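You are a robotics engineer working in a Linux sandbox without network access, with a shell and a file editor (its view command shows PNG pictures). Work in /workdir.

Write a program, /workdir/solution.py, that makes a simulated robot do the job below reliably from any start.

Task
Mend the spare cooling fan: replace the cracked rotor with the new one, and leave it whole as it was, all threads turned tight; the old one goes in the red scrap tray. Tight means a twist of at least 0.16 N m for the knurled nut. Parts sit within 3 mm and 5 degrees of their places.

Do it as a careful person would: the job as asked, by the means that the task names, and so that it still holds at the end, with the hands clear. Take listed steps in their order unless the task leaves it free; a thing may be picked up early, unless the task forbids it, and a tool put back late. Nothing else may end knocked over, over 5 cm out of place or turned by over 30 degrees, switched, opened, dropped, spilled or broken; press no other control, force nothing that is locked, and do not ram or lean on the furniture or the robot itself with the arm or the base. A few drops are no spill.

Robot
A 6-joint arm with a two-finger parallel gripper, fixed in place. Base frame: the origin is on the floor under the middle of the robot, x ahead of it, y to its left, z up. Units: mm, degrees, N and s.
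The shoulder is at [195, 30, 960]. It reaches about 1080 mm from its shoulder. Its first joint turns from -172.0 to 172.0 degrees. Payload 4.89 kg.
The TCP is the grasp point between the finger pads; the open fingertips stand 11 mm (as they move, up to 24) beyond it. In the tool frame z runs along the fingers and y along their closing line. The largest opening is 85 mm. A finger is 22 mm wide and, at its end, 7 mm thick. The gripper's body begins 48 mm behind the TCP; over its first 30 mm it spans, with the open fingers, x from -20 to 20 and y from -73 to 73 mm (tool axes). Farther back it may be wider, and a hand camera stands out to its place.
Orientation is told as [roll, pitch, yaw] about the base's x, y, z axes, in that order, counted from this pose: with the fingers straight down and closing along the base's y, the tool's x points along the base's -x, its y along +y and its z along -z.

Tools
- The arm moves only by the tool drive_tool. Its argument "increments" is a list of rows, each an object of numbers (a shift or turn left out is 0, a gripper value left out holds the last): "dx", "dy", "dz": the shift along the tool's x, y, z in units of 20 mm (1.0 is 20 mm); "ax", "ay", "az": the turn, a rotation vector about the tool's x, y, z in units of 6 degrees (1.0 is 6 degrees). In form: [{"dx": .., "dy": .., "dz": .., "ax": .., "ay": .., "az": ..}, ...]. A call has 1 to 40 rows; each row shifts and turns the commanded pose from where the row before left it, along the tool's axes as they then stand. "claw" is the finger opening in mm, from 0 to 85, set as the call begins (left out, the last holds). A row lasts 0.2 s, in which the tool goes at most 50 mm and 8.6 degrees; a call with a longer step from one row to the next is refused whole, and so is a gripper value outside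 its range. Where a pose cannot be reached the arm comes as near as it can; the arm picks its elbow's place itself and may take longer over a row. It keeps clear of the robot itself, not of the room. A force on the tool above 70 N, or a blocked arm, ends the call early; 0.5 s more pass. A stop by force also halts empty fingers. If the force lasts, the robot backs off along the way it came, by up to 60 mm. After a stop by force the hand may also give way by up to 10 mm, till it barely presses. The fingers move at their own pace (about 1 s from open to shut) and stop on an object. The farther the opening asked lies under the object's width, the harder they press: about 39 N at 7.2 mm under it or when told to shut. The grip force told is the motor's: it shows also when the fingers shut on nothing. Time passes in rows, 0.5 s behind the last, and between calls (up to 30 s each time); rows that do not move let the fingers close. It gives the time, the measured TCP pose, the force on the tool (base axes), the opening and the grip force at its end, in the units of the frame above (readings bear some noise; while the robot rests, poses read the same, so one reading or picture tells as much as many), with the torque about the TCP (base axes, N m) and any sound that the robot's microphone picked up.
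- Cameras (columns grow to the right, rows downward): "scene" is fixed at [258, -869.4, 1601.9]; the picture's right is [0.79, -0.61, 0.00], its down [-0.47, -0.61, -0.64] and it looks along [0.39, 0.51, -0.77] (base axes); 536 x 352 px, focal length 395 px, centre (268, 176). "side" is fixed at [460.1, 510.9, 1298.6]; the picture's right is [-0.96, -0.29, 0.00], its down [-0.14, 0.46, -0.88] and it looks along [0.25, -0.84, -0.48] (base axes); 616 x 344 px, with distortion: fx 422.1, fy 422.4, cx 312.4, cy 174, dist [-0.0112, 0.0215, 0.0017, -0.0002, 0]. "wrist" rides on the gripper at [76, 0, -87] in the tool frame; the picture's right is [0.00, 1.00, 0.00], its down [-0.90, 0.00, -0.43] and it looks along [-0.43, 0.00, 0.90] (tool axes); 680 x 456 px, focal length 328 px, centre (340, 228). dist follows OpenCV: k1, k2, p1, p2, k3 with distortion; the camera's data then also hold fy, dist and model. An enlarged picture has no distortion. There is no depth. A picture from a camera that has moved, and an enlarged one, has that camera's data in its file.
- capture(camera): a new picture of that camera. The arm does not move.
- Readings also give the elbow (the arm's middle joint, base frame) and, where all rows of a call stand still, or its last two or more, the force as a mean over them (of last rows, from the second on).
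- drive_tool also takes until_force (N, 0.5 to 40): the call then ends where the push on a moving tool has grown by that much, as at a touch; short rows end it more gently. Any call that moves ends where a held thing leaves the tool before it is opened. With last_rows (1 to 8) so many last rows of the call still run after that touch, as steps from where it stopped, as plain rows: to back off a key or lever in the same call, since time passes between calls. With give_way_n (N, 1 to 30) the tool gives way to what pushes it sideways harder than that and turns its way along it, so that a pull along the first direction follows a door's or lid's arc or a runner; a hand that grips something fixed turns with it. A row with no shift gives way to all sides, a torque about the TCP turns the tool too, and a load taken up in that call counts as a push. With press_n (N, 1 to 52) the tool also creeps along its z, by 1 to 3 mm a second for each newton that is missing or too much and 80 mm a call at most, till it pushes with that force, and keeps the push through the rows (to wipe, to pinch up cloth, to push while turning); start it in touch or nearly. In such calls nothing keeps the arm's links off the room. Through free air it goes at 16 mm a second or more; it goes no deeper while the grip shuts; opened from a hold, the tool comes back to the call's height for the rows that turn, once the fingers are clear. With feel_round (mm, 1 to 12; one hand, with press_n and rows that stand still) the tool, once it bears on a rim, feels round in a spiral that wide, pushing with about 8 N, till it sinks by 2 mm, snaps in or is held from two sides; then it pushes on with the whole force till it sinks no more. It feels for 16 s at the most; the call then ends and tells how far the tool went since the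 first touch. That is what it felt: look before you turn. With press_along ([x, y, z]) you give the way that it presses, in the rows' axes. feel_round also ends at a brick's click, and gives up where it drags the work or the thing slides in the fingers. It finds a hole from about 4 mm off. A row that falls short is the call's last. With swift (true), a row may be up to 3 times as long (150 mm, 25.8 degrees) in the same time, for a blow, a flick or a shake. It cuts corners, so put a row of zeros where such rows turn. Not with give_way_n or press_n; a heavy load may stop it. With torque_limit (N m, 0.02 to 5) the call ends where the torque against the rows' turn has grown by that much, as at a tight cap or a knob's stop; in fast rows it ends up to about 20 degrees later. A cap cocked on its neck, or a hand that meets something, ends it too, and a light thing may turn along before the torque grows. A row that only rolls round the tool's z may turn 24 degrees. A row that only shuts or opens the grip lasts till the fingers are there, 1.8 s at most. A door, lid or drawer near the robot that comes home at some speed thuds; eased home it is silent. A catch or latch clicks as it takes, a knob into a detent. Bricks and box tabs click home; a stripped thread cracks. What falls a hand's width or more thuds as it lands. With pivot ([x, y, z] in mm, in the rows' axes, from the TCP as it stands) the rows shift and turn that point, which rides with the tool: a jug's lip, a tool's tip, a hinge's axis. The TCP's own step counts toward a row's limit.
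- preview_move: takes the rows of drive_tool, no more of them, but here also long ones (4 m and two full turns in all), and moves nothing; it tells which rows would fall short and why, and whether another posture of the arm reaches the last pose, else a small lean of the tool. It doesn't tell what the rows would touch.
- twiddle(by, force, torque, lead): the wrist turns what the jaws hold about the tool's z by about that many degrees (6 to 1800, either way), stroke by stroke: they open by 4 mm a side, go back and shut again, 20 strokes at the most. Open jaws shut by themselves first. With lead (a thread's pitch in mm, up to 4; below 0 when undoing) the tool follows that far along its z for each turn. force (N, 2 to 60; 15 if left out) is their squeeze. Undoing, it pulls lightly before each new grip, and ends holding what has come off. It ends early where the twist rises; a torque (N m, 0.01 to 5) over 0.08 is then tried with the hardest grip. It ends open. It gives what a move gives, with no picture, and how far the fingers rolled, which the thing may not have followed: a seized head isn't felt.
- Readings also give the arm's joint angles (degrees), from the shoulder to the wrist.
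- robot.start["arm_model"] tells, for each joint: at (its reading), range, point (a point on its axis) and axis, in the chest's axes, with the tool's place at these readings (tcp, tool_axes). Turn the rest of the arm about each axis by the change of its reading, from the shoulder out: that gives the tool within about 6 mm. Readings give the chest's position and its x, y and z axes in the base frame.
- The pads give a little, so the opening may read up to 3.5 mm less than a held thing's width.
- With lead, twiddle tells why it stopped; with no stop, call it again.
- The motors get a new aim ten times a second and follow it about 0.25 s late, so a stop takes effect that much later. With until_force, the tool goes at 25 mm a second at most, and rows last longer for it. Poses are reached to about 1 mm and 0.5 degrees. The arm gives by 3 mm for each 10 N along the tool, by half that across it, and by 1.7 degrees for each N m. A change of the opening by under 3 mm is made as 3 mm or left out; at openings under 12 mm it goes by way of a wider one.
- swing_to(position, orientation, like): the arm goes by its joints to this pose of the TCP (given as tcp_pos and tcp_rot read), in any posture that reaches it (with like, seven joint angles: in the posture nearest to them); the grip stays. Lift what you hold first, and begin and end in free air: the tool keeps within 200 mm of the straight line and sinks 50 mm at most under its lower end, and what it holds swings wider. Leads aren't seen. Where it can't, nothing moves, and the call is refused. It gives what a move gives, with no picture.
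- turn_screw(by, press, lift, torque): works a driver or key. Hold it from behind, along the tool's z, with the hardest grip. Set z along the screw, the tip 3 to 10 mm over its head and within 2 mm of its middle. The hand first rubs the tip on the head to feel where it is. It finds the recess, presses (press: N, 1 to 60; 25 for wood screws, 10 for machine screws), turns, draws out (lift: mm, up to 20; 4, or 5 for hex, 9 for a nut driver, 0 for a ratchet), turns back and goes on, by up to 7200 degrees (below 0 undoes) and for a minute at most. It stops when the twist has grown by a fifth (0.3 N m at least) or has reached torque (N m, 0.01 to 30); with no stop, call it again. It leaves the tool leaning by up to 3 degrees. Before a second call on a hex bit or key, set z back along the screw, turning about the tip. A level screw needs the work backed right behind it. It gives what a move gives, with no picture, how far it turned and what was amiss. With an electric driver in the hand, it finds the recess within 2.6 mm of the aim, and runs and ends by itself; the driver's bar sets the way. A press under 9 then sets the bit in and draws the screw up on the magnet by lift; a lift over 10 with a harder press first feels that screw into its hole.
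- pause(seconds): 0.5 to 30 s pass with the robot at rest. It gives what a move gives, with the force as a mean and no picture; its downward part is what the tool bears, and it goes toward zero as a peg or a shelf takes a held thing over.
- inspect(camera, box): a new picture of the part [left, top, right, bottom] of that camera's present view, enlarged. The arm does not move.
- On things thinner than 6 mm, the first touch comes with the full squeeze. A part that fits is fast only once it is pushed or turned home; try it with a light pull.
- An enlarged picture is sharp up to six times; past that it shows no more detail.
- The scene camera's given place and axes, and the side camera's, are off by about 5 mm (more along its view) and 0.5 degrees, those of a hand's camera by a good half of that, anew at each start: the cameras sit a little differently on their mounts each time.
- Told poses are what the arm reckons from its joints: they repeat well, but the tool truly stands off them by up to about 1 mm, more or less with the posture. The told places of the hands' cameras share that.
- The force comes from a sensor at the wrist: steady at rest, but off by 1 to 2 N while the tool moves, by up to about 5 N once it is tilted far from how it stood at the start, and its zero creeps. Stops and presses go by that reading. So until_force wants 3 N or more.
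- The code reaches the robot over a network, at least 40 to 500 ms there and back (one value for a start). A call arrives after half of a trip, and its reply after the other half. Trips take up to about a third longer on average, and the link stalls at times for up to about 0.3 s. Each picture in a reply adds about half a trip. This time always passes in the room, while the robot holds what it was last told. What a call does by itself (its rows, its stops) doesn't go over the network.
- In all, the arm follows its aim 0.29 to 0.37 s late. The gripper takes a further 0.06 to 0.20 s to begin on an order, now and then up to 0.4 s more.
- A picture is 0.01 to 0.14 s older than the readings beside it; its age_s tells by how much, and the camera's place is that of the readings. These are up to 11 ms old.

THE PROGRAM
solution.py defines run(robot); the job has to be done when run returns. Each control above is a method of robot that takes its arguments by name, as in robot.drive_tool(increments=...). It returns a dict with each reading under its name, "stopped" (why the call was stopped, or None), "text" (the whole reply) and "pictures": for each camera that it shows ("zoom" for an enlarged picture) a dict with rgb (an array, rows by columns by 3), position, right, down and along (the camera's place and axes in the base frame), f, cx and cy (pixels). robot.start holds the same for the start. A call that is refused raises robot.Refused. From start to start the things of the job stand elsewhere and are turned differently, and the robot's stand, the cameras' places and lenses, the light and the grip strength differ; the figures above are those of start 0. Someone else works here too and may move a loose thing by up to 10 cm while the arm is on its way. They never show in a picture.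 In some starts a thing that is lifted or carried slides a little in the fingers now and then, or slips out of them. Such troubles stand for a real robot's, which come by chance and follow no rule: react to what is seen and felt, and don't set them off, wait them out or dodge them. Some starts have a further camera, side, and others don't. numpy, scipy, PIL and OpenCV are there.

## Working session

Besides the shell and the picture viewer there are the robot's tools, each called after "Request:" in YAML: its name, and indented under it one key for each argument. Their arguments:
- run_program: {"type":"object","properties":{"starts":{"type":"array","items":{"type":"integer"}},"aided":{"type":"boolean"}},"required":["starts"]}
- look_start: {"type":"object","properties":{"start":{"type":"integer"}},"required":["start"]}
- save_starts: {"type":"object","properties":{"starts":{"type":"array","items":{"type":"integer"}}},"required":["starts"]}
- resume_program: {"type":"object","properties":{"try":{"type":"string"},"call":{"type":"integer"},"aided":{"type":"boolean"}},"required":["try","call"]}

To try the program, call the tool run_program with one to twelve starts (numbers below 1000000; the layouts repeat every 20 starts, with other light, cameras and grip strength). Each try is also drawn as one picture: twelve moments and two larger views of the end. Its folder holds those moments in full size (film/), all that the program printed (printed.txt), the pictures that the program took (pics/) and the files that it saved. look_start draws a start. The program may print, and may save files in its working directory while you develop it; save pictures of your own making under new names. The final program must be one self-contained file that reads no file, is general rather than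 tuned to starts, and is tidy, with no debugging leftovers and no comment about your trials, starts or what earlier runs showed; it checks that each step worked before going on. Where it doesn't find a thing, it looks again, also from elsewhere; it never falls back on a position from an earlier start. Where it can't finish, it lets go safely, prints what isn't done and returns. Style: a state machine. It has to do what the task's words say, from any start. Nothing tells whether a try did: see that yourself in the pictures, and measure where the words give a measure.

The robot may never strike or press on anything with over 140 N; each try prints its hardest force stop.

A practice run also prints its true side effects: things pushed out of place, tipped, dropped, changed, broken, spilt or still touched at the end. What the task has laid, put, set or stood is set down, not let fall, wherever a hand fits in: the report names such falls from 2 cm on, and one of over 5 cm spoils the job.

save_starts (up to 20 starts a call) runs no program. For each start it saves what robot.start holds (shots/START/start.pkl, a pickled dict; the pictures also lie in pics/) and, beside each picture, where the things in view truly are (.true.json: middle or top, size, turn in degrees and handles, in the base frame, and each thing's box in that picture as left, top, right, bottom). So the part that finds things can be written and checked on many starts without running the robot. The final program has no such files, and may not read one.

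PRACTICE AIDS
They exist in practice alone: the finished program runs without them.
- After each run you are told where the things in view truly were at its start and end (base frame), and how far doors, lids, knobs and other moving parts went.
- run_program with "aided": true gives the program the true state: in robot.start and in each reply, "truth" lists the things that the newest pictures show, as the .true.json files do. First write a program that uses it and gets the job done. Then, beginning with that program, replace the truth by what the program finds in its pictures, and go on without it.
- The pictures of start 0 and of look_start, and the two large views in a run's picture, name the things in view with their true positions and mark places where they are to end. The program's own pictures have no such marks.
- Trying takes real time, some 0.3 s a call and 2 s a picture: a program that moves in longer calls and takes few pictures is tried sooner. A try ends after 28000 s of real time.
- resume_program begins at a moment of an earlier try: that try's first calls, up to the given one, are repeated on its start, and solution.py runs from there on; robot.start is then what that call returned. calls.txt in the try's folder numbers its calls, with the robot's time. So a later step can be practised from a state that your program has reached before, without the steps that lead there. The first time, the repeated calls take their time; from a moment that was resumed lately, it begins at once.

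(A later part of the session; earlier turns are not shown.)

Request:
run_program:
  starts: [82,83,84,85,86,87,88,89,90,91,92,93]

```text
start 82: the program ran to its end; ended at 720 s after 370 calls; force stops 0; side effects: none; picture: runs/031_start82/film.png
truly, at the start (base frame, mm): new rotor middle [516.0, -62.0, 757.0], turned -132.0 degrees; wire guard middle [620.0, -360.0, 808.0], turned -90.0 degrees; knurled nut middle [604.0, -360.0, 795.0], turned -90.0 degrees; retaining cap middle [738.0, -360.0, 809.0], turned -90.0 degrees; retaining cap middle [537.0, -244.0, 809.0], turned -90.0 degrees; retaining cap middle [537.0, -476.0, 809.0], turned -90.0 degrees; cracked rotor middle [604.0, -360.0, 771.0], turned -90.0 degrees; red scrap tray top [604.0, -680.0, 744.0], turned -90.0 degrees
truly, at the end (base frame, mm): new rotor middle [605.0, -360.0, 771.0], turned -132.0 degrees; wire guard middle [620.0, -361.0, 808.0], turned -90.0 degrees; retaining cap middle [738.0, -360.0, 809.0], turned -90.0 degrees; retaining cap middle [537.0, -244.0, 809.0], turned -90.0 degrees; retaining cap middle [537.0, -476.0, 809.0], turned -90.0 degrees; cracked rotor middle [600.0, -681.0, 761.0], turned -90.0 degrees; red scrap tray top [604.0, -680.0, 744.0], turned -90.0 degrees; leaflet middle [892.0, -440.0, 873.0], turned -90.0 degrees; red scrap tray middle [604.0, -680.0, 755.0], turned -90.0 degrees
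The nut is tightened to 0.32 N m.
The fan is mended, and the cracked rotor lies in the scrap tray.

start 83: the program ran to its end; ended at 750 s after 372 calls; force stops 0; side effects: none; picture: runs/031_start83/film.png
truly, at the start (base frame, mm): new rotor middle [569.0, 149.0, 757.0], turned -148.0 degrees; wire guard middle [620.0, -160.0, 808.0], turned -90.0 degrees; knurled nut middle [604.0, -160.0, 795.0], turned -90.0 degrees; retaining cap middle [738.0, -160.0, 809.0], turned -90.0 degrees; retaining cap middle [537.0, -44.0, 809.0], turned -90.0 degrees; retaining cap middle [537.0, -276.0, 809.0], turned -90.0 degrees; cracked rotor middle [604.0, -160.0, 771.0], turned -90.0 degrees; red scrap tray top [604.0, -480.0, 744.0], turned -90.0 degrees; leaflet middle [877.0, -136.0, 873.0], turned -88.0 degrees
truly, at the end (base frame, mm): new rotor middle [604.0, -160.0, 771.0], turned -148.0 degrees; wire guard middle [620.0, -160.0, 808.0], turned -90.0 degrees; knurled nut middle [604.0, -160.0, 795.0], turned -76.0 degrees; retaining cap middle [738.0, -160.0, 809.0], turned -90.0 degrees; retaining cap middle [537.0, -44.0, 809.0], turned -90.0 degrees; retaining cap middle [537.0, -276.0, 809.0], turned -90.0 degrees; cracked rotor middle [604.0, -481.0, 761.0], turned -90.0 degrees; red scrap tray top [604.0, -480.0, 744.0], turned -90.0 degrees; leaflet middle [877.0, -136.0, 873.0], turned -88.0 degrees; red scrap tray middle [604.0, -480.0, 755.0], turned -90.0 degrees
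The nut is tightened to 0.31 N m.
The fan is mended, and the cracked rotor lies in the scrap tray.

start 84: the program ran to its end; ended at 759 s after 374 calls; force stops 0; side effects: none; picture: runs/031_start84/film.png
truly, at the start (base frame, mm): new rotor middle [728.0, 83.0, 757.0], turned -154.0 degrees; wire guard middle [720.0, -260.0, 808.0], turned -90.0 degrees; knurled nut middle [704.0, -260.0, 795.0], turned -90.0 degrees; retaining cap middle [838.0, -260.0, 809.0], turned -90.0 degrees; retaining cap middle [637.0, -144.0, 809.0], turned -90.0 degrees; retaining cap middle [637.0, -376.0, 809.0], turned -90.0 degrees; cracked rotor middle [704.0, -260.0, 771.0], turned -90.0 degrees; red scrap tray top [704.0, -580.0, 744.0], turned -90.0 degrees
truly, at the end (base frame, mm): new rotor middle [704.0, -261.0, 771.0], turned -156.0 degrees; wire guard middle [719.0, -261.0, 808.0], turned -90.0 degrees; retaining cap middle [838.0, -260.0, 809.0], turned -90.0 degrees; retaining cap middle [637.0, -144.0, 809.0], turned -89.0 degrees; retaining cap middle [637.0, -376.0, 809.0], turned -90.0 degrees; cracked rotor middle [704.0, -581.0, 761.0], turned -90.0 degrees; red scrap tray top [704.0, -580.0, 744.0], turned -90.0 degrees; leaflet middle [987.0, -257.0, 873.0], turned -88.0 degrees; red scrap tray middle [704.0, -580.0, 755.0], turned -90.0 degrees
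The nut is tightened to 0.46 N m.
The fan is mended, and the cracked rotor lies in the scrap tray.

start 85: the program ran to its end; ended at 815 s after 378 calls; force stops 0; side effects: none; picture: runs/031_start85/film.png
truly, at the start (base frame, mm): new rotor middle [582.0, -30.0, 757.0], turned 85.0 degrees; wire guard middle [770.0, -310.0, 808.0], turned -90.0 degrees; knurled nut middle [754.0, -310.0, 795.0], turned -90.0 degrees; retaining cap middle [888.0, -310.0, 809.0], turned -90.0 degrees; retaining cap middle [687.0, -194.0, 809.0], turned -90.0 degrees; retaining cap middle [687.0, -426.0, 809.0], turned -90.0 degrees; cracked rotor middle [754.0, -310.0, 771.0], turned -90.0 degrees; red scrap tray top [754.0, -630.0, 744.0], turned -90.0 degrees
truly, at the end (base frame, mm): new rotor middle [754.0, -310.0, 771.0], turned 85.0 degrees; wire guard middle [770.0, -311.0, 808.0], turned -90.0 degrees; retaining cap middle [888.0, -310.0, 809.0], turned -89.0 degrees; retaining cap middle [687.0, -194.0, 809.0], turned -90.0 degrees; retaining cap middle [687.0, -426.0, 809.0], turned -90.0 degrees; cracked rotor middle [753.0, -632.0, 761.0], turned -90.0 degrees; red scrap tray top [754.0, -630.0, 744.0], turned -90.0 degrees; leaflet middle [1034.0, -349.0, 873.0], turned -94.0 degrees; red scrap tray middle [754.0, -630.0, 755.0], turned -90.0 degrees
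The nut is tightened to 0.43 N m.
The fan is mended, and the cracked rotor lies in the scrap tray.

start 86: the program ran to its end; ended at 800 s after 389 calls; force stops 0; side effects: none; picture: runs/031_start86/film.png
truly, at the start (base frame, mm): new rotor middle [604.0, 138.0, 757.0], turned 138.0 degrees; wire guard middle [670.0, -210.0, 808.0], turned -90.0 degrees; retaining cap middle [788.0, -210.0, 809.0], turned -90.0 degrees; retaining cap middle [587.0, -94.0, 809.0], turned -90.0 degrees; retaining cap middle [587.0, -326.0, 809.0], turned -90.0 degrees; cracked rotor middle [654.0, -210.0, 771.0], turned -90.0 degrees; red scrap tray top [654.0, -530.0, 744.0], turned -90.0 degrees; leaflet middle [923.0, -215.0, 873.0], turned -90.0 degrees
truly, at the end (base frame, mm): new rotor middle [654.0, -210.0, 771.0], turned 142.0 degrees; wire guard middle [670.0, -210.0, 808.0], turned -90.0 degrees; retaining cap middle [788.0, -210.0, 809.0], turned -91.0 degrees; retaining cap middle [587.0, -94.0, 809.0], turned -89.0 degrees; retaining cap middle [587.0, -326.0, 809.0], turned -90.0 degrees; cracked rotor middle [652.0, -531.0, 761.0], turned -90.0 degrees; red scrap tray top [654.0, -530.0, 744.0], turned -90.0 degrees; leaflet middle [923.0, -215.0, 873.0], turned -90.0 degrees; red scrap tray middle [654.0, -530.0, 755.0], turned -90.0 degrees
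The nut is tightened to 0.51 N m.
The fan is mended, and the cracked rotor lies in the scrap tray.

start 87: the program ran to its end; ended at 758 s after 381 calls; force stops 0; side effects: none; picture: runs/031_start87/film.png
truly, at the start (base frame, mm): new rotor middle [597.0, 84.0, 757.0], turned 48.0 degrees; wire guard middle [620.0, -210.0, 808.0], turned -90.0 degrees; retaining cap middle [738.0, -210.0, 809.0], turned -90.0 degrees; retaining cap middle [537.0, -94.0, 809.0], turned -90.0 degrees; retaining cap middle [537.0, -326.0, 809.0], turned -90.0 degrees; cracked rotor middle [604.0, -210.0, 771.0], turned -90.0 degrees; red scrap tray top [604.0, -530.0, 744.0], turned -90.0 degrees
truly, at the end (base frame, mm): new rotor middle [604.0, -210.0, 771.0], turned 49.0 degrees; wire guard middle [620.0, -211.0, 808.0], turned -90.0 degrees; retaining cap middle [738.0, -210.0, 809.0], turned -90.0 degrees; retaining cap middle [537.0, -94.0, 809.0], turned -90.0 degrees; retaining cap middle [537.0, -326.0, 809.0], turned -90.0 degrees; cracked rotor middle [603.0, -531.0, 761.0], turned -90.0 degrees; red scrap tray top [604.0, -530.0, 744.0], turned -90.0 degrees; leaflet middle [895.0, -299.0, 873.0], turned -88.0 degrees; red scrap tray middle [604.0, -530.0, 755.0], turned -90.0 degrees
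The nut is tightened to 0.31 N m.
The fan is mended, and the cracked rotor lies in the scrap tray.

start 88: the program ran to its end; ended at 769 s after 373 calls; force stops 0; side effects: none; picture: runs/031_start88/film.png
truly, at the start (base frame, mm): new rotor middle [512.0, 130.0, 757.0], turned 178.0 degrees; wire guard middle [720.0, -260.0, 808.0], turned -90.0 degrees; knurled nut middle [704.0, -260.0, 795.0], turned -90.0 degrees; retaining cap middle [838.0, -260.0, 809.0], turned -90.0 degrees; retaining cap middle [637.0, -144.0, 809.0], turned -90.0 degrees; retaining cap middle [637.0, -376.0, 809.0], turned -90.0 degrees; cracked rotor middle [704.0, -260.0, 771.0], turned -90.0 degrees; red scrap tray top [704.0, -580.0, 744.0], turned -90.0 degrees; leaflet middle [985.0, -265.0, 873.0], turned -89.0 degrees
truly, at the end (base frame, mm): new rotor middle [705.0, -260.0, 771.0], turned 178.0 degrees; wire guard middle [720.0, -261.0, 808.0], turned -90.0 degrees; retaining cap middle [838.0, -260.0, 809.0], turned -90.0 degrees; retaining cap middle [637.0, -144.0, 809.0], turned -90.0 degrees; retaining cap middle [637.0, -376.0, 809.0], turned -90.0 degrees; cracked rotor middle [701.0, -582.0, 761.0], turned -90.0 degrees; red scrap tray top [704.0, -580.0, 744.0], turned -90.0 degrees; leaflet middle [985.0, -265.0, 873.0], turned -89.0 degrees; red scrap tray middle [704.0, -580.0, 755.0], turned -90.0 degrees
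The nut is tightened to 0.38 N m.
The fan is mended, and the cracked rotor lies in the scrap tray.

start 89: the program ran to its end; ended at 1172 s after 518 calls; force stops 0; side effects: none; picture: runs/031_start89/film.png
truly, at the start (base frame, mm): new rotor middle [566.0, -6.0, 757.0], turned -80.0 degrees; wire guard middle [670.0, -310.0, 808.0], turned -90.0 degrees; knurled nut middle [654.0, -310.0, 795.0], turned -90.0 degrees; retaining cap middle [788.0, -310.0, 809.0], turned -90.0 degrees; retaining cap middle [587.0, -194.0, 809.0], turned -90.0 degrees; retaining cap middle [587.0, -426.0, 809.0], turned -90.0 degrees; cracked rotor middle [654.0, -310.0, 771.0], turned -90.0 degrees; red scrap tray top [654.0, -630.0, 744.0], turned -90.0 degrees
truly, at the end (base frame, mm): new rotor middle [654.0, -310.0, 771.0], turned -80.0 degrees; wire guard middle [670.0, -311.0, 808.0], turned -90.0 degrees; knurled nut middle [654.0, -310.0, 795.0], turned -13.0 degrees; retaining cap middle [788.0, -310.0, 809.0], turned -90.0 degrees; retaining cap middle [587.0, -194.0, 809.0], turned -90.0 degrees; retaining cap middle [587.0, -426.0, 809.0], turned -90.0 degrees; cracked rotor middle [651.0, -632.0, 761.0], turned -90.0 degrees; red scrap tray top [654.0, -630.0, 744.0], turned -90.0 degrees; leaflet middle [919.0, -356.0, 873.0], turned -91.0 degrees; red scrap tray middle [654.0, -630.0, 755.0], turned -90.0 degrees
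Trying to start the nut on its thread: a part slipped out of the fingers.
Trying to start the nut on its thread: a part slipped out of the fingers.
The nut is tightened to 0.35 N m.
Trying to put the guard back: a part slipped out of the fingers.
The fan is mended, and the cracked rotor lies in the scrap tray.

start 90: the program ran to its end; ended at 706 s after 365 calls; force stops 0; side effects: none; picture: runs/031_start90/film.png
truly, at the start (base frame, mm): new rotor middle [871.0, 195.0, 757.0], turned 6.0 degrees; wire guard middle [770.0, -160.0, 808.0], turned -90.0 degrees; knurled nut middle [754.0, -160.0, 795.0], turned -90.0 degrees; retaining cap middle [888.0, -160.0, 809.0], turned -90.0 degrees; retaining cap middle [687.0, -44.0, 809.0], turned -90.0 degrees; retaining cap middle [687.0, -276.0, 809.0], turned -90.0 degrees; cracked rotor middle [754.0, -160.0, 771.0], turned -90.0 degrees; red scrap tray top [754.0, -480.0, 744.0], turned -90.0 degrees
truly, at the end (base frame, mm): new rotor middle [754.0, -161.0, 771.0], turned 6.0 degrees; wire guard middle [770.0, -161.0, 808.0], turned -90.0 degrees; knurled nut middle [754.0, -160.0, 795.0], turned -66.0 degrees; retaining cap middle [888.0, -160.0, 809.0], turned -91.0 degrees; retaining cap middle [687.0, -44.0, 809.0], turned -89.0 degrees; retaining cap middle [687.0, -276.0, 809.0], turned -89.0 degrees; cracked rotor middle [754.0, -481.0, 761.0], turned -91.0 degrees; red scrap tray top [754.0, -480.0, 744.0], turned -90.0 degrees; leaflet middle [1052.0, -160.0, 873.0], turned -91.0 degrees; red scrap tray middle [754.0, -480.0, 755.0], turned -90.0 degrees
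The nut is tightened to 0.30 N m.
The fan is mended, and the cracked rotor lies in the scrap tray.

start 91: the program ran to its end; ended at 832 s after 389 calls; force stops 0; side effects: none; picture: runs/031_start91/film.png
truly, at the start (base frame, mm): new rotor middle [630.0, 46.0, 757.0], turned 61.0 degrees; wire guard middle [620.0, -310.0, 808.0], turned -90.0 degrees; knurled nut middle [604.0, -310.0, 795.0], turned -90.0 degrees; retaining cap middle [738.0, -310.0, 809.0], turned -90.0 degrees; retaining cap middle [537.0, -194.0, 809.0], turned -90.0 degrees; retaining cap middle [537.0, -426.0, 809.0], turned -90.0 degrees; cracked rotor middle [604.0, -310.0, 771.0], turned -90.0 degrees; red scrap tray top [604.0, -630.0, 744.0], turned -90.0 degrees
truly, at the end (base frame, mm): new rotor middle [604.0, -311.0, 771.0], turned 61.0 degrees; wire guard middle [620.0, -310.0, 808.0], turned -90.0 degrees; retaining cap middle [738.0, -310.0, 809.0], turned -91.0 degrees; retaining cap middle [537.0, -194.0, 809.0], turned -31.0 degrees; retaining cap middle [537.0, -426.0, 809.0], turned -90.0 degrees; cracked rotor middle [602.0, -631.0, 761.0], turned -91.0 degrees; red scrap tray top [604.0, -630.0, 744.0], turned -90.0 degrees; leaflet middle [881.0, -400.0, 873.0], turned -88.0 degrees; red scrap tray middle [604.0, -630.0, 755.0], turned -90.0 degrees
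The nut is tightened to 0.31 N m.
The fan is mended, and the cracked rotor lies in the scrap tray.

start 92: the program ran to its end; ended at 835 s after 387 calls; force stops 0; side effects: none; picture: runs/031_start92/film.png
truly, at the start (base frame, mm): new rotor middle [755.0, 89.0, 757.0], turned -155.0 degrees; wire guard middle [770.0, -210.0, 808.0], turned -90.0 degrees; retaining cap middle [888.0, -210.0, 809.0], turned -90.0 degrees; retaining cap middle [687.0, -94.0, 809.0], turned -90.0 degrees; retaining cap middle [687.0, -326.0, 809.0], turned -90.0 degrees; cracked rotor middle [754.0, -210.0, 771.0], turned -90.0 degrees; red scrap tray top [754.0, -530.0, 744.0], turned -90.0 degrees
truly, at the end (base frame, mm): new rotor middle [754.0, -210.0, 771.0], turned -157.0 degrees; wire guard middle [770.0, -210.0, 808.0], turned -90.0 degrees; retaining cap middle [888.0, -210.0, 809.0], turned -90.0 degrees; retaining cap middle [687.0, -94.0, 809.0], turned -90.0 degrees; retaining cap middle [687.0, -326.0, 809.0], turned -90.0 degrees; cracked rotor middle [753.0, -533.0, 761.0], turned -90.0 degrees; red scrap tray top [754.0, -530.0, 744.0], turned -90.0 degrees; leaflet middle [1034.0, -153.0, 873.0], turned -86.0 degrees; red scrap tray middle [754.0, -530.0, 755.0], turned -90.0 degrees
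The nut is tightened to 0.43 N m.
The fan is mended, and the cracked rotor lies in the scrap tray.

start 93: the program ran to its end; ended at 783 s after 379 calls; force stops 0; side effects: none; picture: runs/031_start93/film.png
truly, at the start (base frame, mm): new rotor middle [527.0, -12.0, 757.0], turned -146.0 degrees; wire guard middle [620.0, -310.0, 808.0], turned -90.0 degrees; knurled nut middle [604.0, -310.0, 795.0], turned -90.0 degrees; retaining cap middle [738.0, -310.0, 809.0], turned -90.0 degrees; retaining cap middle [537.0, -194.0, 809.0], turned -90.0 degrees; retaining cap middle [537.0, -426.0, 809.0], turned -90.0 degrees; cracked rotor middle [604.0, -310.0, 771.0], turned -90.0 degrees; red scrap tray top [604.0, -630.0, 744.0], turned -90.0 degrees
truly, at the end (base frame, mm): new rotor middle [604.0, -310.0, 771.0], turned -150.0 degrees; wire guard middle [619.0, -310.0, 808.0], turned -90.0 degrees; knurled nut middle [604.0, -310.0, 795.0], turned -45.0 degrees; retaining cap middle [738.0, -310.0, 809.0], turned -90.0 degrees; retaining cap middle [537.0, -194.0, 809.0], turned -89.0 degrees; retaining cap middle [537.0, -426.0, 809.0], turned -90.0 degrees; cracked rotor middle [601.0, -631.0, 761.0], turned -90.0 degrees; red scrap tray top [604.0, -630.0, 744.0], turned -90.0 degrees; leaflet middle [881.0, -306.0, 873.0], turned -84.0 degrees; red scrap tray middle [604.0, -630.0, 755.0], turned -90.0 degrees
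The nut is tightened to 0.38 N m.
The fan is mended, and the cracked rotor lies in the scrap tray.
```

View /workdir/runs/031_start89/film.png

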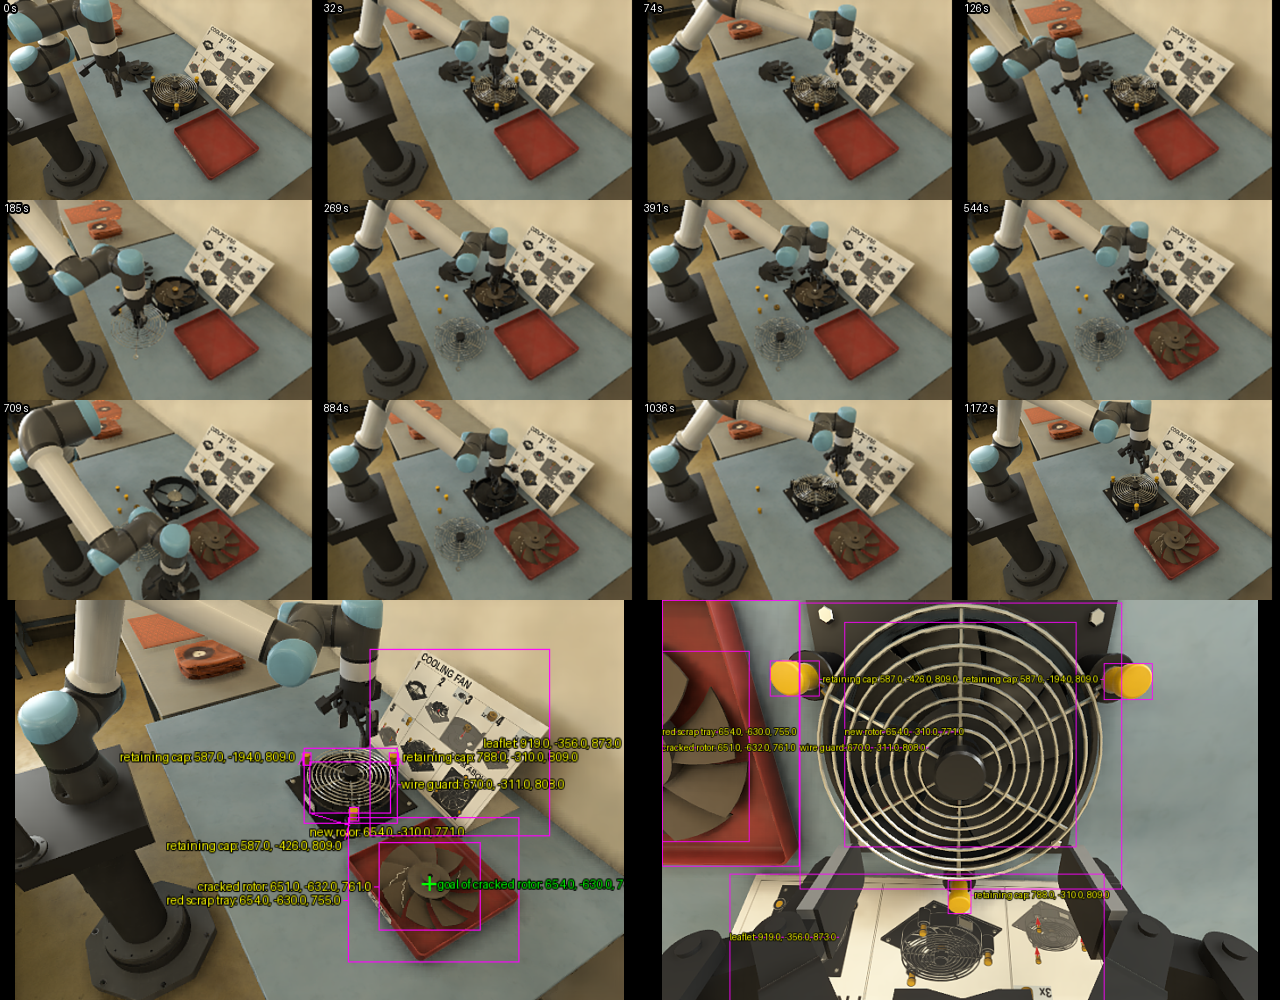

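```bash
cd /workdir; ls runs/031_start82; ls runs/031_start82/pics | tail -5; grep -nE "capture|inspect" runs/031_start82/calls.txt | sed -n '40,50p' | cut -c1-120; grep -n torque_limit runs/031_start82/calls.txt | tail -2 | cut -c1-200; tail -3 runs/031_start82/calls.txt | cut -c1-200; cat dev/t7.py
```

```text
calls.txt
film
film.png
pics
printed.txt
solution.py
415_zoom.png
417_zoom.json
417_zoom.png
419_wrist.json
419_wrist.png
194:194 374.3 s inspect
201:201 386.7 s inspect
205:205 392.2 s inspect
207:207 395.5 s inspect
213:213 407.4 s inspect
225:225 432.6 s inspect
228:228 442.4 s inspect
231:231 446.8 s inspect
276:276 564.0 s inspect
281:281 571.4 s capture
283:283 575.0 s capture
368 717.1 s inspect
369 719.9 s drive_tool
370 719.9 s capture
from t import *
ims=[]
for a in sys.argv[2:]:
    run,ns=a.split(':')
    for n in ns.split(','): ims.append(draw(pic(run,int(n),None,22),mask=False))
mont(ims,int(sys.argv[1]),s=2.1/int(sys.argv[1]))
```

```bash
cd /workdir; python - <<'E'
import glob,os,numpy as np
from PIL import Image,ImageDraw
W=Image.new('RGB',(4*340,3*228))
for i,s in enumerate(range(82,94)):
    fs=sorted(glob.glob(f'runs/031_start{s}/pics/*.png')); n=np.array([int(os.path.basename(f)[:3]) for f in fs])
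    k=np.nonzero(np.diff(n)>28)[0][-1]+1
    im=Image.open(fs[k]).convert('RGB').resize((340,228)); ImageDraw.Draw(im).text((4,4),f'{s} {os.path.basename(fs[k])}',fill=(255,0,0))
    W.paste(im,(i%4*340,i//4*228))
W.save('v/nuts.png')
E
cmp solution.py runs/031_start93/solution.py && echo same
```

```text
same
```

View /workdir/v/nuts.png

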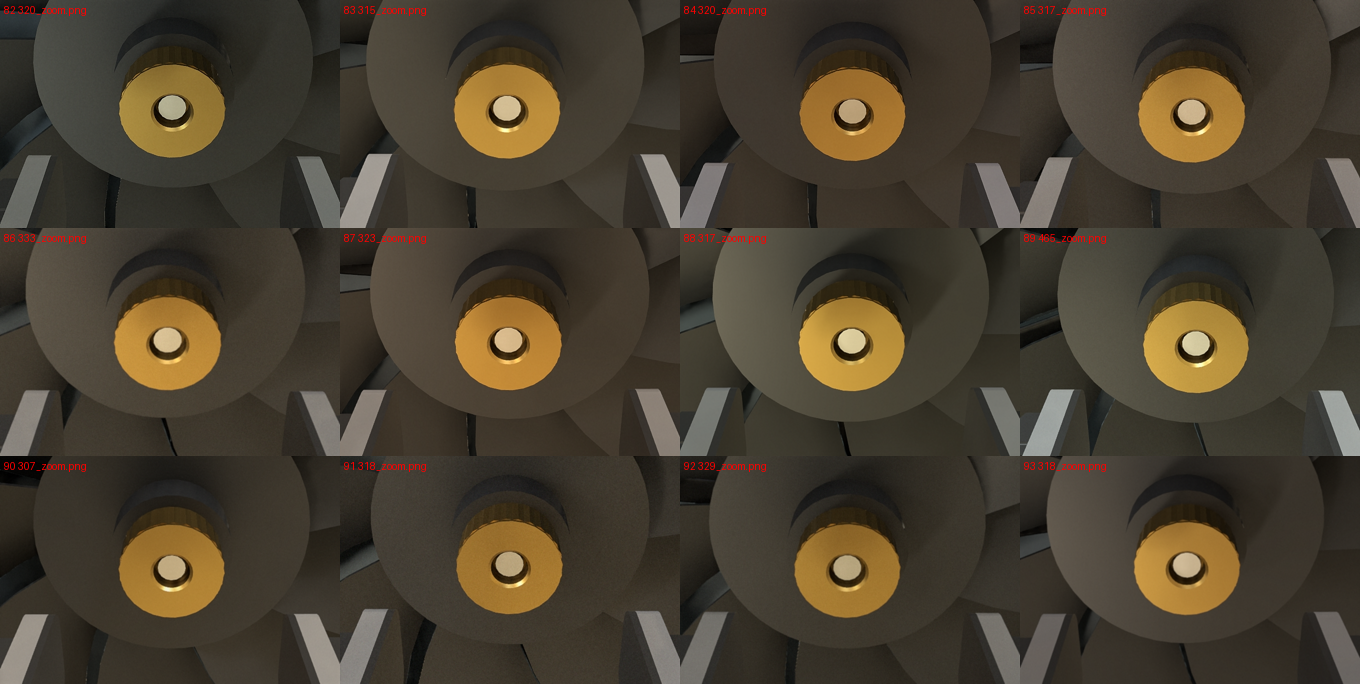

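Request:
run_program:
  starts: [94,95,96,97,98,99,100,101,4714,52310,733005,901237]

```text
start 94: the program ran to its end; ended at 784 s after 396 calls; force stops 0; side effects: none; picture: runs/032_start94/film.png
truly, at the start (base frame, mm): new rotor middle [650.0, 47.0, 757.0], turned -42.0 degrees; wire guard middle [670.0, -260.0, 808.0], turned -90.0 degrees; knurled nut middle [654.0, -260.0, 795.0], turned -90.0 degrees; retaining cap middle [788.0, -260.0, 809.0], turned -90.0 degrees; retaining cap middle [587.0, -144.0, 809.0], turned -90.0 degrees; retaining cap middle [587.0, -376.0, 809.0], turned -90.0 degrees; cracked rotor middle [654.0, -260.0, 771.0], turned -90.0 degrees; red scrap tray top [654.0, -580.0, 744.0], turned -90.0 degrees
truly, at the end (base frame, mm): new rotor middle [654.0, -260.0, 771.0], turned -42.0 degrees; wire guard middle [670.0, -260.0, 808.0], turned -90.0 degrees; retaining cap middle [788.0, -260.0, 809.0], turned -157.0 degrees; retaining cap middle [587.0, -144.0, 809.0], turned -89.0 degrees; retaining cap middle [587.0, -376.0, 809.0], turned -90.0 degrees; cracked rotor middle [651.0, -581.0, 761.0], turned -90.0 degrees; red scrap tray top [654.0, -580.0, 744.0], turned -90.0 degrees; leaflet middle [931.0, -303.0, 873.0], turned -92.0 degrees; red scrap tray middle [654.0, -580.0, 755.0], turned -90.0 degrees
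Trying to pull the caps off: a part slipped out of the fingers.
The nut is tightened to 0.35 N m.
The fan is mended, and the cracked rotor lies in the scrap tray.

start 95: the program ran to its end; ended at 751 s after 379 calls; force stops 0; side effects: none; picture: runs/032_start95/film.png
truly, at the start (base frame, mm): new rotor middle [567.0, 140.0, 757.0], turned 76.0 degrees; wire guard middle [620.0, -160.0, 808.0], turned -90.0 degrees; knurled nut middle [604.0, -160.0, 795.0], turned -90.0 degrees; retaining cap middle [738.0, -160.0, 809.0], turned -90.0 degrees; retaining cap middle [537.0, -44.0, 809.0], turned -90.0 degrees; retaining cap middle [537.0, -276.0, 809.0], turned -90.0 degrees; cracked rotor middle [604.0, -160.0, 771.0], turned -90.0 degrees; red scrap tray top [604.0, -480.0, 744.0], turned -90.0 degrees; red scrap tray middle [604.0, -480.0, 755.0], turned -90.0 degrees
truly, at the end (base frame, mm): new rotor middle [604.0, -160.0, 771.0], turned 76.0 degrees; wire guard middle [620.0, -161.0, 808.0], turned -90.0 degrees; knurled nut middle [604.0, -160.0, 795.0], turned -78.0 degrees; retaining cap middle [738.0, -160.0, 809.0], turned -90.0 degrees; retaining cap middle [537.0, -44.0, 809.0], turned -90.0 degrees; retaining cap middle [537.0, -276.0, 809.0], turned -89.0 degrees; cracked rotor middle [600.0, -480.0, 761.0], turned -90.0 degrees; red scrap tray top [604.0, -480.0, 744.0], turned -90.0 degrees; leaflet middle [887.0, -198.0, 873.0], turned -93.0 degrees; red scrap tray middle [604.0, -480.0, 755.0], turned -90.0 degrees
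The nut is tightened to 0.31 N m.
The fan is mended, and the cracked rotor lies in the scrap tray.

start 96: the program ran to its end; ended at 803 s after 372 calls; force stops 0; side effects: none; picture: runs/032_start96/film.png
truly, at the start (base frame, mm): new rotor middle [609.0, 9.0, 757.0], turned -12.0 degrees; wire guard middle [620.0, -260.0, 808.0], turned -90.0 degrees; knurled nut middle [604.0, -260.0, 795.0], turned -90.0 degrees; retaining cap middle [738.0, -260.0, 809.0], turned -90.0 degrees; retaining cap middle [537.0, -144.0, 809.0], turned -90.0 degrees; retaining cap middle [537.0, -376.0, 809.0], turned -90.0 degrees; cracked rotor middle [604.0, -260.0, 771.0], turned -90.0 degrees; red scrap tray top [604.0, -580.0, 744.0], turned -90.0 degrees; red scrap tray middle [604.0, -580.0, 755.0], turned -90.0 degrees
truly, at the end (base frame, mm): new rotor middle [604.0, -260.0, 771.0], turned -12.0 degrees; wire guard middle [620.0, -260.0, 808.0], turned -90.0 degrees; knurled nut middle [604.0, -260.0, 795.0], turned -82.0 degrees; retaining cap middle [738.0, -260.0, 809.0], turned -91.0 degrees; retaining cap middle [537.0, -144.0, 809.0], turned -90.0 degrees; retaining cap middle [537.0, -376.0, 809.0], turned -90.0 degrees; cracked rotor middle [601.0, -579.0, 761.0], turned -90.0 degrees; red scrap tray top [604.0, -580.0, 744.0], turned -90.0 degrees; leaflet middle [893.0, -248.0, 873.0], turned -91.0 degrees; red scrap tray middle [604.0, -580.0, 755.0], turned -90.0 degrees
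The nut is tightened to 0.30 N m.
The fan is mended, and the cracked rotor lies in the scrap tray.

start 97: the program ran to its end; ended at 734 s after 378 calls; force stops 0; side effects: none; picture: runs/032_start97/film.png
truly, at the start (base frame, mm): new rotor middle [506.0, 110.0, 757.0], turned 153.0 degrees; wire guard middle [620.0, -260.0, 808.0], turned -90.0 degrees; knurled nut middle [604.0, -260.0, 795.0], turned -90.0 degrees; retaining cap middle [738.0, -260.0, 809.0], turned -90.0 degrees; retaining cap middle [537.0, -144.0, 809.0], turned -90.0 degrees; retaining cap middle [537.0, -376.0, 809.0], turned -90.0 degrees; cracked rotor middle [604.0, -260.0, 771.0], turned -90.0 degrees; red scrap tray top [604.0, -580.0, 744.0], turned -90.0 degrees
truly, at the end (base frame, mm): new rotor middle [604.0, -260.0, 771.0], turned 153.0 degrees; wire guard middle [620.0, -260.0, 808.0], turned -90.0 degrees; knurled nut middle [604.0, -260.0, 795.0], turned -87.0 degrees; retaining cap middle [738.0, -260.0, 809.0], turned -90.0 degrees; retaining cap middle [537.0, -144.0, 809.0], turned -90.0 degrees; retaining cap middle [537.0, -376.0, 809.0], turned -91.0 degrees; cracked rotor middle [601.0, -580.0, 761.0], turned -90.0 degrees; red scrap tray top [604.0, -580.0, 744.0], turned -90.0 degrees; leaflet middle [890.0, -308.0, 873.0], turned -86.0 degrees; red scrap tray middle [604.0, -580.0, 755.0], turned -90.0 degrees
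The nut is tightened to 0.33 N m.
The fan is mended, and the cracked rotor lies in the scrap tray.

start 98: the program ran to its end; ended at 739 s after 374 calls; force stops 0; side effects: none; picture: runs/032_start98/film.png
truly, at the start (base frame, mm): new rotor middle [638.0, 120.0, 757.0], turned 131.0 degrees; wire guard middle [770.0, -260.0, 808.0], turned -90.0 degrees; knurled nut middle [754.0, -260.0, 795.0], turned -90.0 degrees; retaining cap middle [888.0, -260.0, 809.0], turned -90.0 degrees; retaining cap middle [687.0, -144.0, 809.0], turned -90.0 degrees; retaining cap middle [687.0, -376.0, 809.0], turned -90.0 degrees; cracked rotor middle [754.0, -260.0, 771.0], turned -90.0 degrees; red scrap tray top [754.0, -580.0, 744.0], turned -90.0 degrees
truly, at the end (base frame, mm): new rotor middle [754.0, -260.0, 771.0], turned 131.0 degrees; wire guard middle [770.0, -260.0, 808.0], turned -90.0 degrees; knurled nut middle [754.0, -260.0, 795.0], turned -79.0 degrees; retaining cap middle [888.0, -260.0, 809.0], turned -90.0 degrees; retaining cap middle [687.0, -144.0, 809.0], turned -90.0 degrees; retaining cap middle [687.0, -376.0, 809.0], turned -90.0 degrees; cracked rotor middle [754.0, -581.0, 761.0], turned -90.0 degrees; red scrap tray top [754.0, -580.0, 744.0], turned -90.0 degrees; leaflet middle [1035.0, -191.0, 873.0], turned -86.0 degrees; red scrap tray middle [754.0, -580.0, 755.0], turned -90.0 degrees
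The nut is tightened to 0.53 N m.
The fan is mended, and the cracked rotor lies in the scrap tray.

start 99: the program ran to its end; ended at 846 s after 405 calls; force stops 0; side effects: none; picture: runs/032_start99/film.png
truly, at the start (base frame, mm): new rotor middle [510.0, 82.0, 757.0], turned -139.0 degrees; wire guard middle [620.0, -260.0, 808.0], turned -90.0 degrees; knurled nut middle [604.0, -260.0, 795.0], turned -90.0 degrees; retaining cap middle [738.0, -260.0, 809.0], turned -90.0 degrees; retaining cap middle [537.0, -144.0, 809.0], turned -90.0 degrees; retaining cap middle [537.0, -376.0, 809.0], turned -90.0 degrees; cracked rotor middle [604.0, -260.0, 771.0], turned -90.0 degrees; red scrap tray top [604.0, -580.0, 744.0], turned -90.0 degrees
truly, at the end (base frame, mm): new rotor middle [604.0, -260.0, 771.0], turned -141.0 degrees; wire guard middle [620.0, -260.0, 808.0], turned -90.0 degrees; retaining cap middle [738.0, -260.0, 809.0], turned -90.0 degrees; retaining cap middle [537.0, -144.0, 809.0], turned -90.0 degrees; retaining cap middle [537.0, -376.0, 809.0], turned -77.0 degrees; cracked rotor middle [603.0, -581.0, 761.0], turned -90.0 degrees; red scrap tray top [604.0, -580.0, 744.0], turned -90.0 degrees; leaflet middle [891.0, -249.0, 873.0], turned -93.0 degrees; red scrap tray middle [604.0, -580.0, 755.0], turned -90.0 degrees
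Trying to pull the caps off: a part slipped out of the fingers.
The nut is tightened to 0.42 N m.
Trying to push the caps home: a part slipped out of the fingers.
The fan is mended, and the cracked rotor lies in the scrap tray.

start 100: the program ran to its end; ended at 840 s after 384 calls; force stops 0; side effects: none; picture: runs/032_start100/film.png
truly, at the start (base frame, mm): new rotor middle [666.0, -43.0, 757.0], turned -70.0 degrees; wire guard middle [770.0, -310.0, 808.0], turned -90.0 degrees; knurled nut middle [754.0, -310.0, 795.0], turned -90.0 degrees; retaining cap middle [888.0, -310.0, 809.0], turned -90.0 degrees; retaining cap middle [687.0, -194.0, 809.0], turned -90.0 degrees; retaining cap middle [687.0, -426.0, 809.0], turned -90.0 degrees; cracked rotor middle [754.0, -310.0, 771.0], turned -90.0 degrees; red scrap tray top [754.0, -630.0, 744.0], turned -90.0 degrees
truly, at the end (base frame, mm): new rotor middle [754.0, -310.0, 771.0], turned -68.0 degrees; wire guard middle [770.0, -311.0, 808.0], turned -90.0 degrees; knurled nut middle [754.0, -310.0, 795.0], turned -83.0 degrees; retaining cap middle [888.0, -310.0, 809.0], turned -90.0 degrees; retaining cap middle [687.0, -194.0, 809.0], turned -90.0 degrees; retaining cap middle [687.0, -426.0, 809.0], turned -91.0 degrees; cracked rotor middle [752.0, -630.0, 761.0], turned -90.0 degrees; red scrap tray top [754.0, -630.0, 744.0], turned -90.0 degrees; leaflet middle [1035.0, -273.0, 873.0], turned -92.0 degrees; red scrap tray middle [754.0, -630.0, 755.0], turned -90.0 degrees
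The nut is tightened to 0.35 N m.
The fan is mended, and the cracked rotor lies in the scrap tray.

start 101: the program ran to its end; ended at 740 s after 372 calls; force stops 0; side effects: none; picture: runs/032_start101/film.png
truly, at the start (base frame, mm): new rotor middle [562.0, 48.0, 757.0], turned -117.0 degrees; wire guard middle [670.0, -310.0, 808.0], turned -90.0 degrees; knurled nut middle [654.0, -310.0, 795.0], turned -90.0 degrees; retaining cap middle [788.0, -310.0, 809.0], turned -90.0 degrees; retaining cap middle [587.0, -194.0, 809.0], turned -90.0 degrees; retaining cap middle [587.0, -426.0, 809.0], turned -90.0 degrees; cracked rotor middle [654.0, -310.0, 771.0], turned -90.0 degrees; red scrap tray top [654.0, -630.0, 744.0], turned -90.0 degrees
truly, at the end (base frame, mm): new rotor middle [654.0, -310.0, 771.0], turned -113.0 degrees; wire guard middle [670.0, -310.0, 808.0], turned -90.0 degrees; knurled nut middle [654.0, -310.0, 795.0], turned -38.0 degrees; retaining cap middle [788.0, -310.0, 809.0], turned -90.0 degrees; retaining cap middle [587.0, -194.0, 809.0], turned -89.0 degrees; retaining cap middle [587.0, -426.0, 809.0], turned -90.0 degrees; cracked rotor middle [654.0, -632.0, 761.0], turned -90.0 degrees; red scrap tray top [654.0, -630.0, 744.0], turned -90.0 degrees; leaflet middle [931.0, -269.0, 873.0], turned -85.0 degrees; red scrap tray middle [654.0, -630.0, 755.0], turned -90.0 degrees
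The nut is tightened to 0.31 N m.
The fan is mended, and the cracked rotor lies in the scrap tray.

start 4714: the program ran to its end; ended at 796 s after 374 calls; force stops 0; side effects: none; picture: runs/032_start4714/film.png
truly, at the start (base frame, mm): new rotor middle [651.0, 47.0, 757.0], turned -42.0 degrees; wire guard middle [670.0, -260.0, 808.0], turned -90.0 degrees; knurled nut middle [654.0, -260.0, 795.0], turned -90.0 degrees; retaining cap middle [788.0, -260.0, 809.0], turned -90.0 degrees; retaining cap middle [587.0, -144.0, 809.0], turned -90.0 degrees; retaining cap middle [587.0, -376.0, 809.0], turned -90.0 degrees; cracked rotor middle [654.0, -260.0, 771.0], turned -90.0 degrees; red scrap tray top [654.0, -580.0, 744.0], turned -90.0 degrees
truly, at the end (base frame, mm): new rotor middle [654.0, -260.0, 771.0], turned -42.0 degrees; wire guard middle [670.0, -260.0, 808.0], turned -90.0 degrees; knurled nut middle [654.0, -260.0, 795.0], turned -38.0 degrees; retaining cap middle [788.0, -260.0, 809.0], turned -90.0 degrees; retaining cap middle [587.0, -144.0, 809.0], turned -90.0 degrees; retaining cap middle [587.0, -376.0, 809.0], turned -90.0 degrees; cracked rotor middle [653.0, -579.0, 761.0], turned -90.0 degrees; red scrap tray top [654.0, -580.0, 744.0], turned -90.0 degrees; leaflet middle [931.0, -303.0, 873.0], turned -92.0 degrees; red scrap tray middle [654.0, -580.0, 755.0], turned -90.0 degrees
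The nut is tightened to 0.48 N m.
The fan is mended, and the cracked rotor lies in the scrap tray.

start 52310: the program ran to its end; ended at 766 s after 388 calls; force stops 0; side effects: none; picture: runs/032_start52310/film.png
truly, at the start (base frame, mm): new rotor middle [871.0, 195.0, 757.0], turned 6.0 degrees; wire guard middle [770.0, -160.0, 808.0], turned -90.0 degrees; knurled nut middle [754.0, -160.0, 795.0], turned -90.0 degrees; retaining cap middle [888.0, -160.0, 809.0], turned -90.0 degrees; retaining cap middle [687.0, -44.0, 809.0], turned -90.0 degrees; retaining cap middle [687.0, -276.0, 809.0], turned -90.0 degrees; cracked rotor middle [754.0, -160.0, 771.0], turned -90.0 degrees; red scrap tray top [754.0, -480.0, 744.0], turned -90.0 degrees
truly, at the end (base frame, mm): new rotor middle [754.0, -160.0, 771.0], turned 11.0 degrees; wire guard middle [770.0, -160.0, 808.0], turned -90.0 degrees; knurled nut middle [754.0, -160.0, 795.0], turned -72.0 degrees; retaining cap middle [888.0, -160.0, 809.0], turned -90.0 degrees; retaining cap middle [687.0, -44.0, 809.0], turned -90.0 degrees; retaining cap middle [687.0, -276.0, 809.0], turned -91.0 degrees; cracked rotor middle [753.0, -481.0, 761.0], turned -90.0 degrees; red scrap tray top [754.0, -480.0, 744.0], turned -90.0 degrees; leaflet middle [1052.0, -159.0, 873.0], turned -90.0 degrees; red scrap tray middle [754.0, -480.0, 755.0], turned -90.0 degrees
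Trying to put the new rotor on: a part slipped out of the fingers.
The nut is tightened to 0.54 N m.
The fan is mended, and the cracked rotor lies in the scrap tray.

start 733005: the program ran to its end; ended at 762 s after 374 calls; force stops 0; side effects: none; picture: runs/032_start733005/film.png
truly, at the start (base frame, mm): new rotor middle [582.0, -30.0, 757.0], turned 85.0 degrees; wire guard middle [770.0, -310.0, 808.0], turned -90.0 degrees; knurled nut middle [754.0, -310.0, 795.0], turned -90.0 degrees; retaining cap middle [888.0, -310.0, 809.0], turned -90.0 degrees; retaining cap middle [687.0, -194.0, 809.0], turned -90.0 degrees; retaining cap middle [687.0, -426.0, 809.0], turned -90.0 degrees; cracked rotor middle [754.0, -310.0, 771.0], turned -90.0 degrees; red scrap tray top [754.0, -630.0, 744.0], turned -90.0 degrees
truly, at the end (base frame, mm): new rotor middle [754.0, -310.0, 771.0], turned 85.0 degrees; wire guard middle [770.0, -310.0, 808.0], turned -90.0 degrees; knurled nut middle [754.0, -310.0, 795.0], turned -82.0 degrees; retaining cap middle [888.0, -310.0, 809.0], turned -90.0 degrees; retaining cap middle [687.0, -194.0, 809.0], turned -90.0 degrees; retaining cap middle [687.0, -426.0, 809.0], turned -90.0 degrees; cracked rotor middle [752.0, -631.0, 761.0], turned -90.0 degrees; red scrap tray top [754.0, -630.0, 744.0], turned -90.0 degrees; leaflet middle [1034.0, -349.0, 873.0], turned -94.0 degrees; red scrap tray middle [754.0, -630.0, 755.0], turned -90.0 degrees
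The nut is tightened to 0.40 N m.
The fan is mended, and the cracked rotor lies in the scrap tray.

start 901237: the program ran to its end; ended at 724 s after 379 calls; force stops 0; side effects: none; picture: runs/032_start901237/film.png
truly, at the start (base frame, mm): new rotor middle [506.0, 110.0, 757.0], turned 153.0 degrees; wire guard middle [620.0, -260.0, 808.0], turned -90.0 degrees; knurled nut middle [604.0, -260.0, 795.0], turned -90.0 degrees; retaining cap middle [738.0, -260.0, 809.0], turned -90.0 degrees; retaining cap middle [537.0, -144.0, 809.0], turned -90.0 degrees; retaining cap middle [537.0, -376.0, 809.0], turned -90.0 degrees; cracked rotor middle [604.0, -260.0, 771.0], turned -90.0 degrees; red scrap tray top [604.0, -580.0, 744.0], turned -90.0 degrees
truly, at the end (base frame, mm): new rotor middle [604.0, -260.0, 771.0], turned 157.0 degrees; wire guard middle [620.0, -260.0, 808.0], turned -90.0 degrees; retaining cap middle [738.0, -260.0, 809.0], turned -90.0 degrees; retaining cap middle [537.0, -144.0, 809.0], turned -90.0 degrees; retaining cap middle [537.0, -376.0, 809.0], turned -90.0 degrees; cracked rotor middle [602.0, -581.0, 761.0], turned -90.0 degrees; red scrap tray top [604.0, -580.0, 744.0], turned -90.0 degrees; leaflet middle [890.0, -308.0, 873.0], turned -86.0 degrees; red scrap tray middle [604.0, -580.0, 755.0], turned -90.0 degrees
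The nut is tightened to 0.37 N m.
The fan is mended, and the cracked rotor lies in the scrap tray.
```

```bash
cd /workdir; python - <<'E'
import glob,os,numpy as np
from PIL import Image,ImageDraw
W=Image.new('RGB',(3*400,2*268))
for i,s in enumerate((94,99,901237)):
    fs=sorted(glob.glob(f'runs/032_start{s}/pics/*.png')); n=np.array([int(os.path.basename(f)[:3]) for f in fs])
    k=np.nonzero(np.diff(n)>28)[0][-1]+1
    for r,f in enumerate((fs[k],fs[-1])):
        im=Image.open(f).convert('RGB').resize((400,268)); ImageDraw.Draw(im).text((4,4),f'{s} {os.path.basename(f)}',fill=(255,0,0))
        W.paste(im,(i*400,r*268))
W.save('v/nuts2.png')
E
cmp solution.py runs/032_start901237/solution.py && echo same; grep -c slipped runs/03[12]_*/printed.txt | grep -v ':0'; grep -h tightened runs/03[12]_*/printed.txt | sort | sed -n '1p;$p'; grep -l "is mended" runs/03[12]_*/printed.txt | wc -l
```

```text
same
runs/031_start89/printed.txt:3
runs/032_start52310/printed.txt:1
runs/032_start94/printed.txt:1
runs/032_start99/printed.txt:2
The nut is tightened to 0.30 N m.
The nut is tightened to 0.54 N m.
24
```

View /workdir/v/nuts2.png

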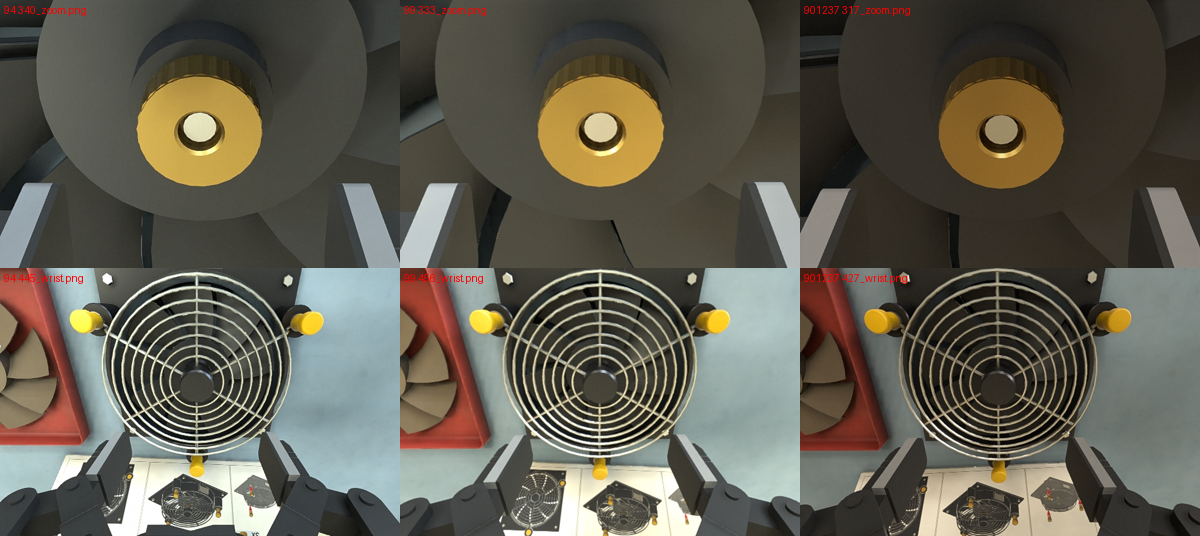

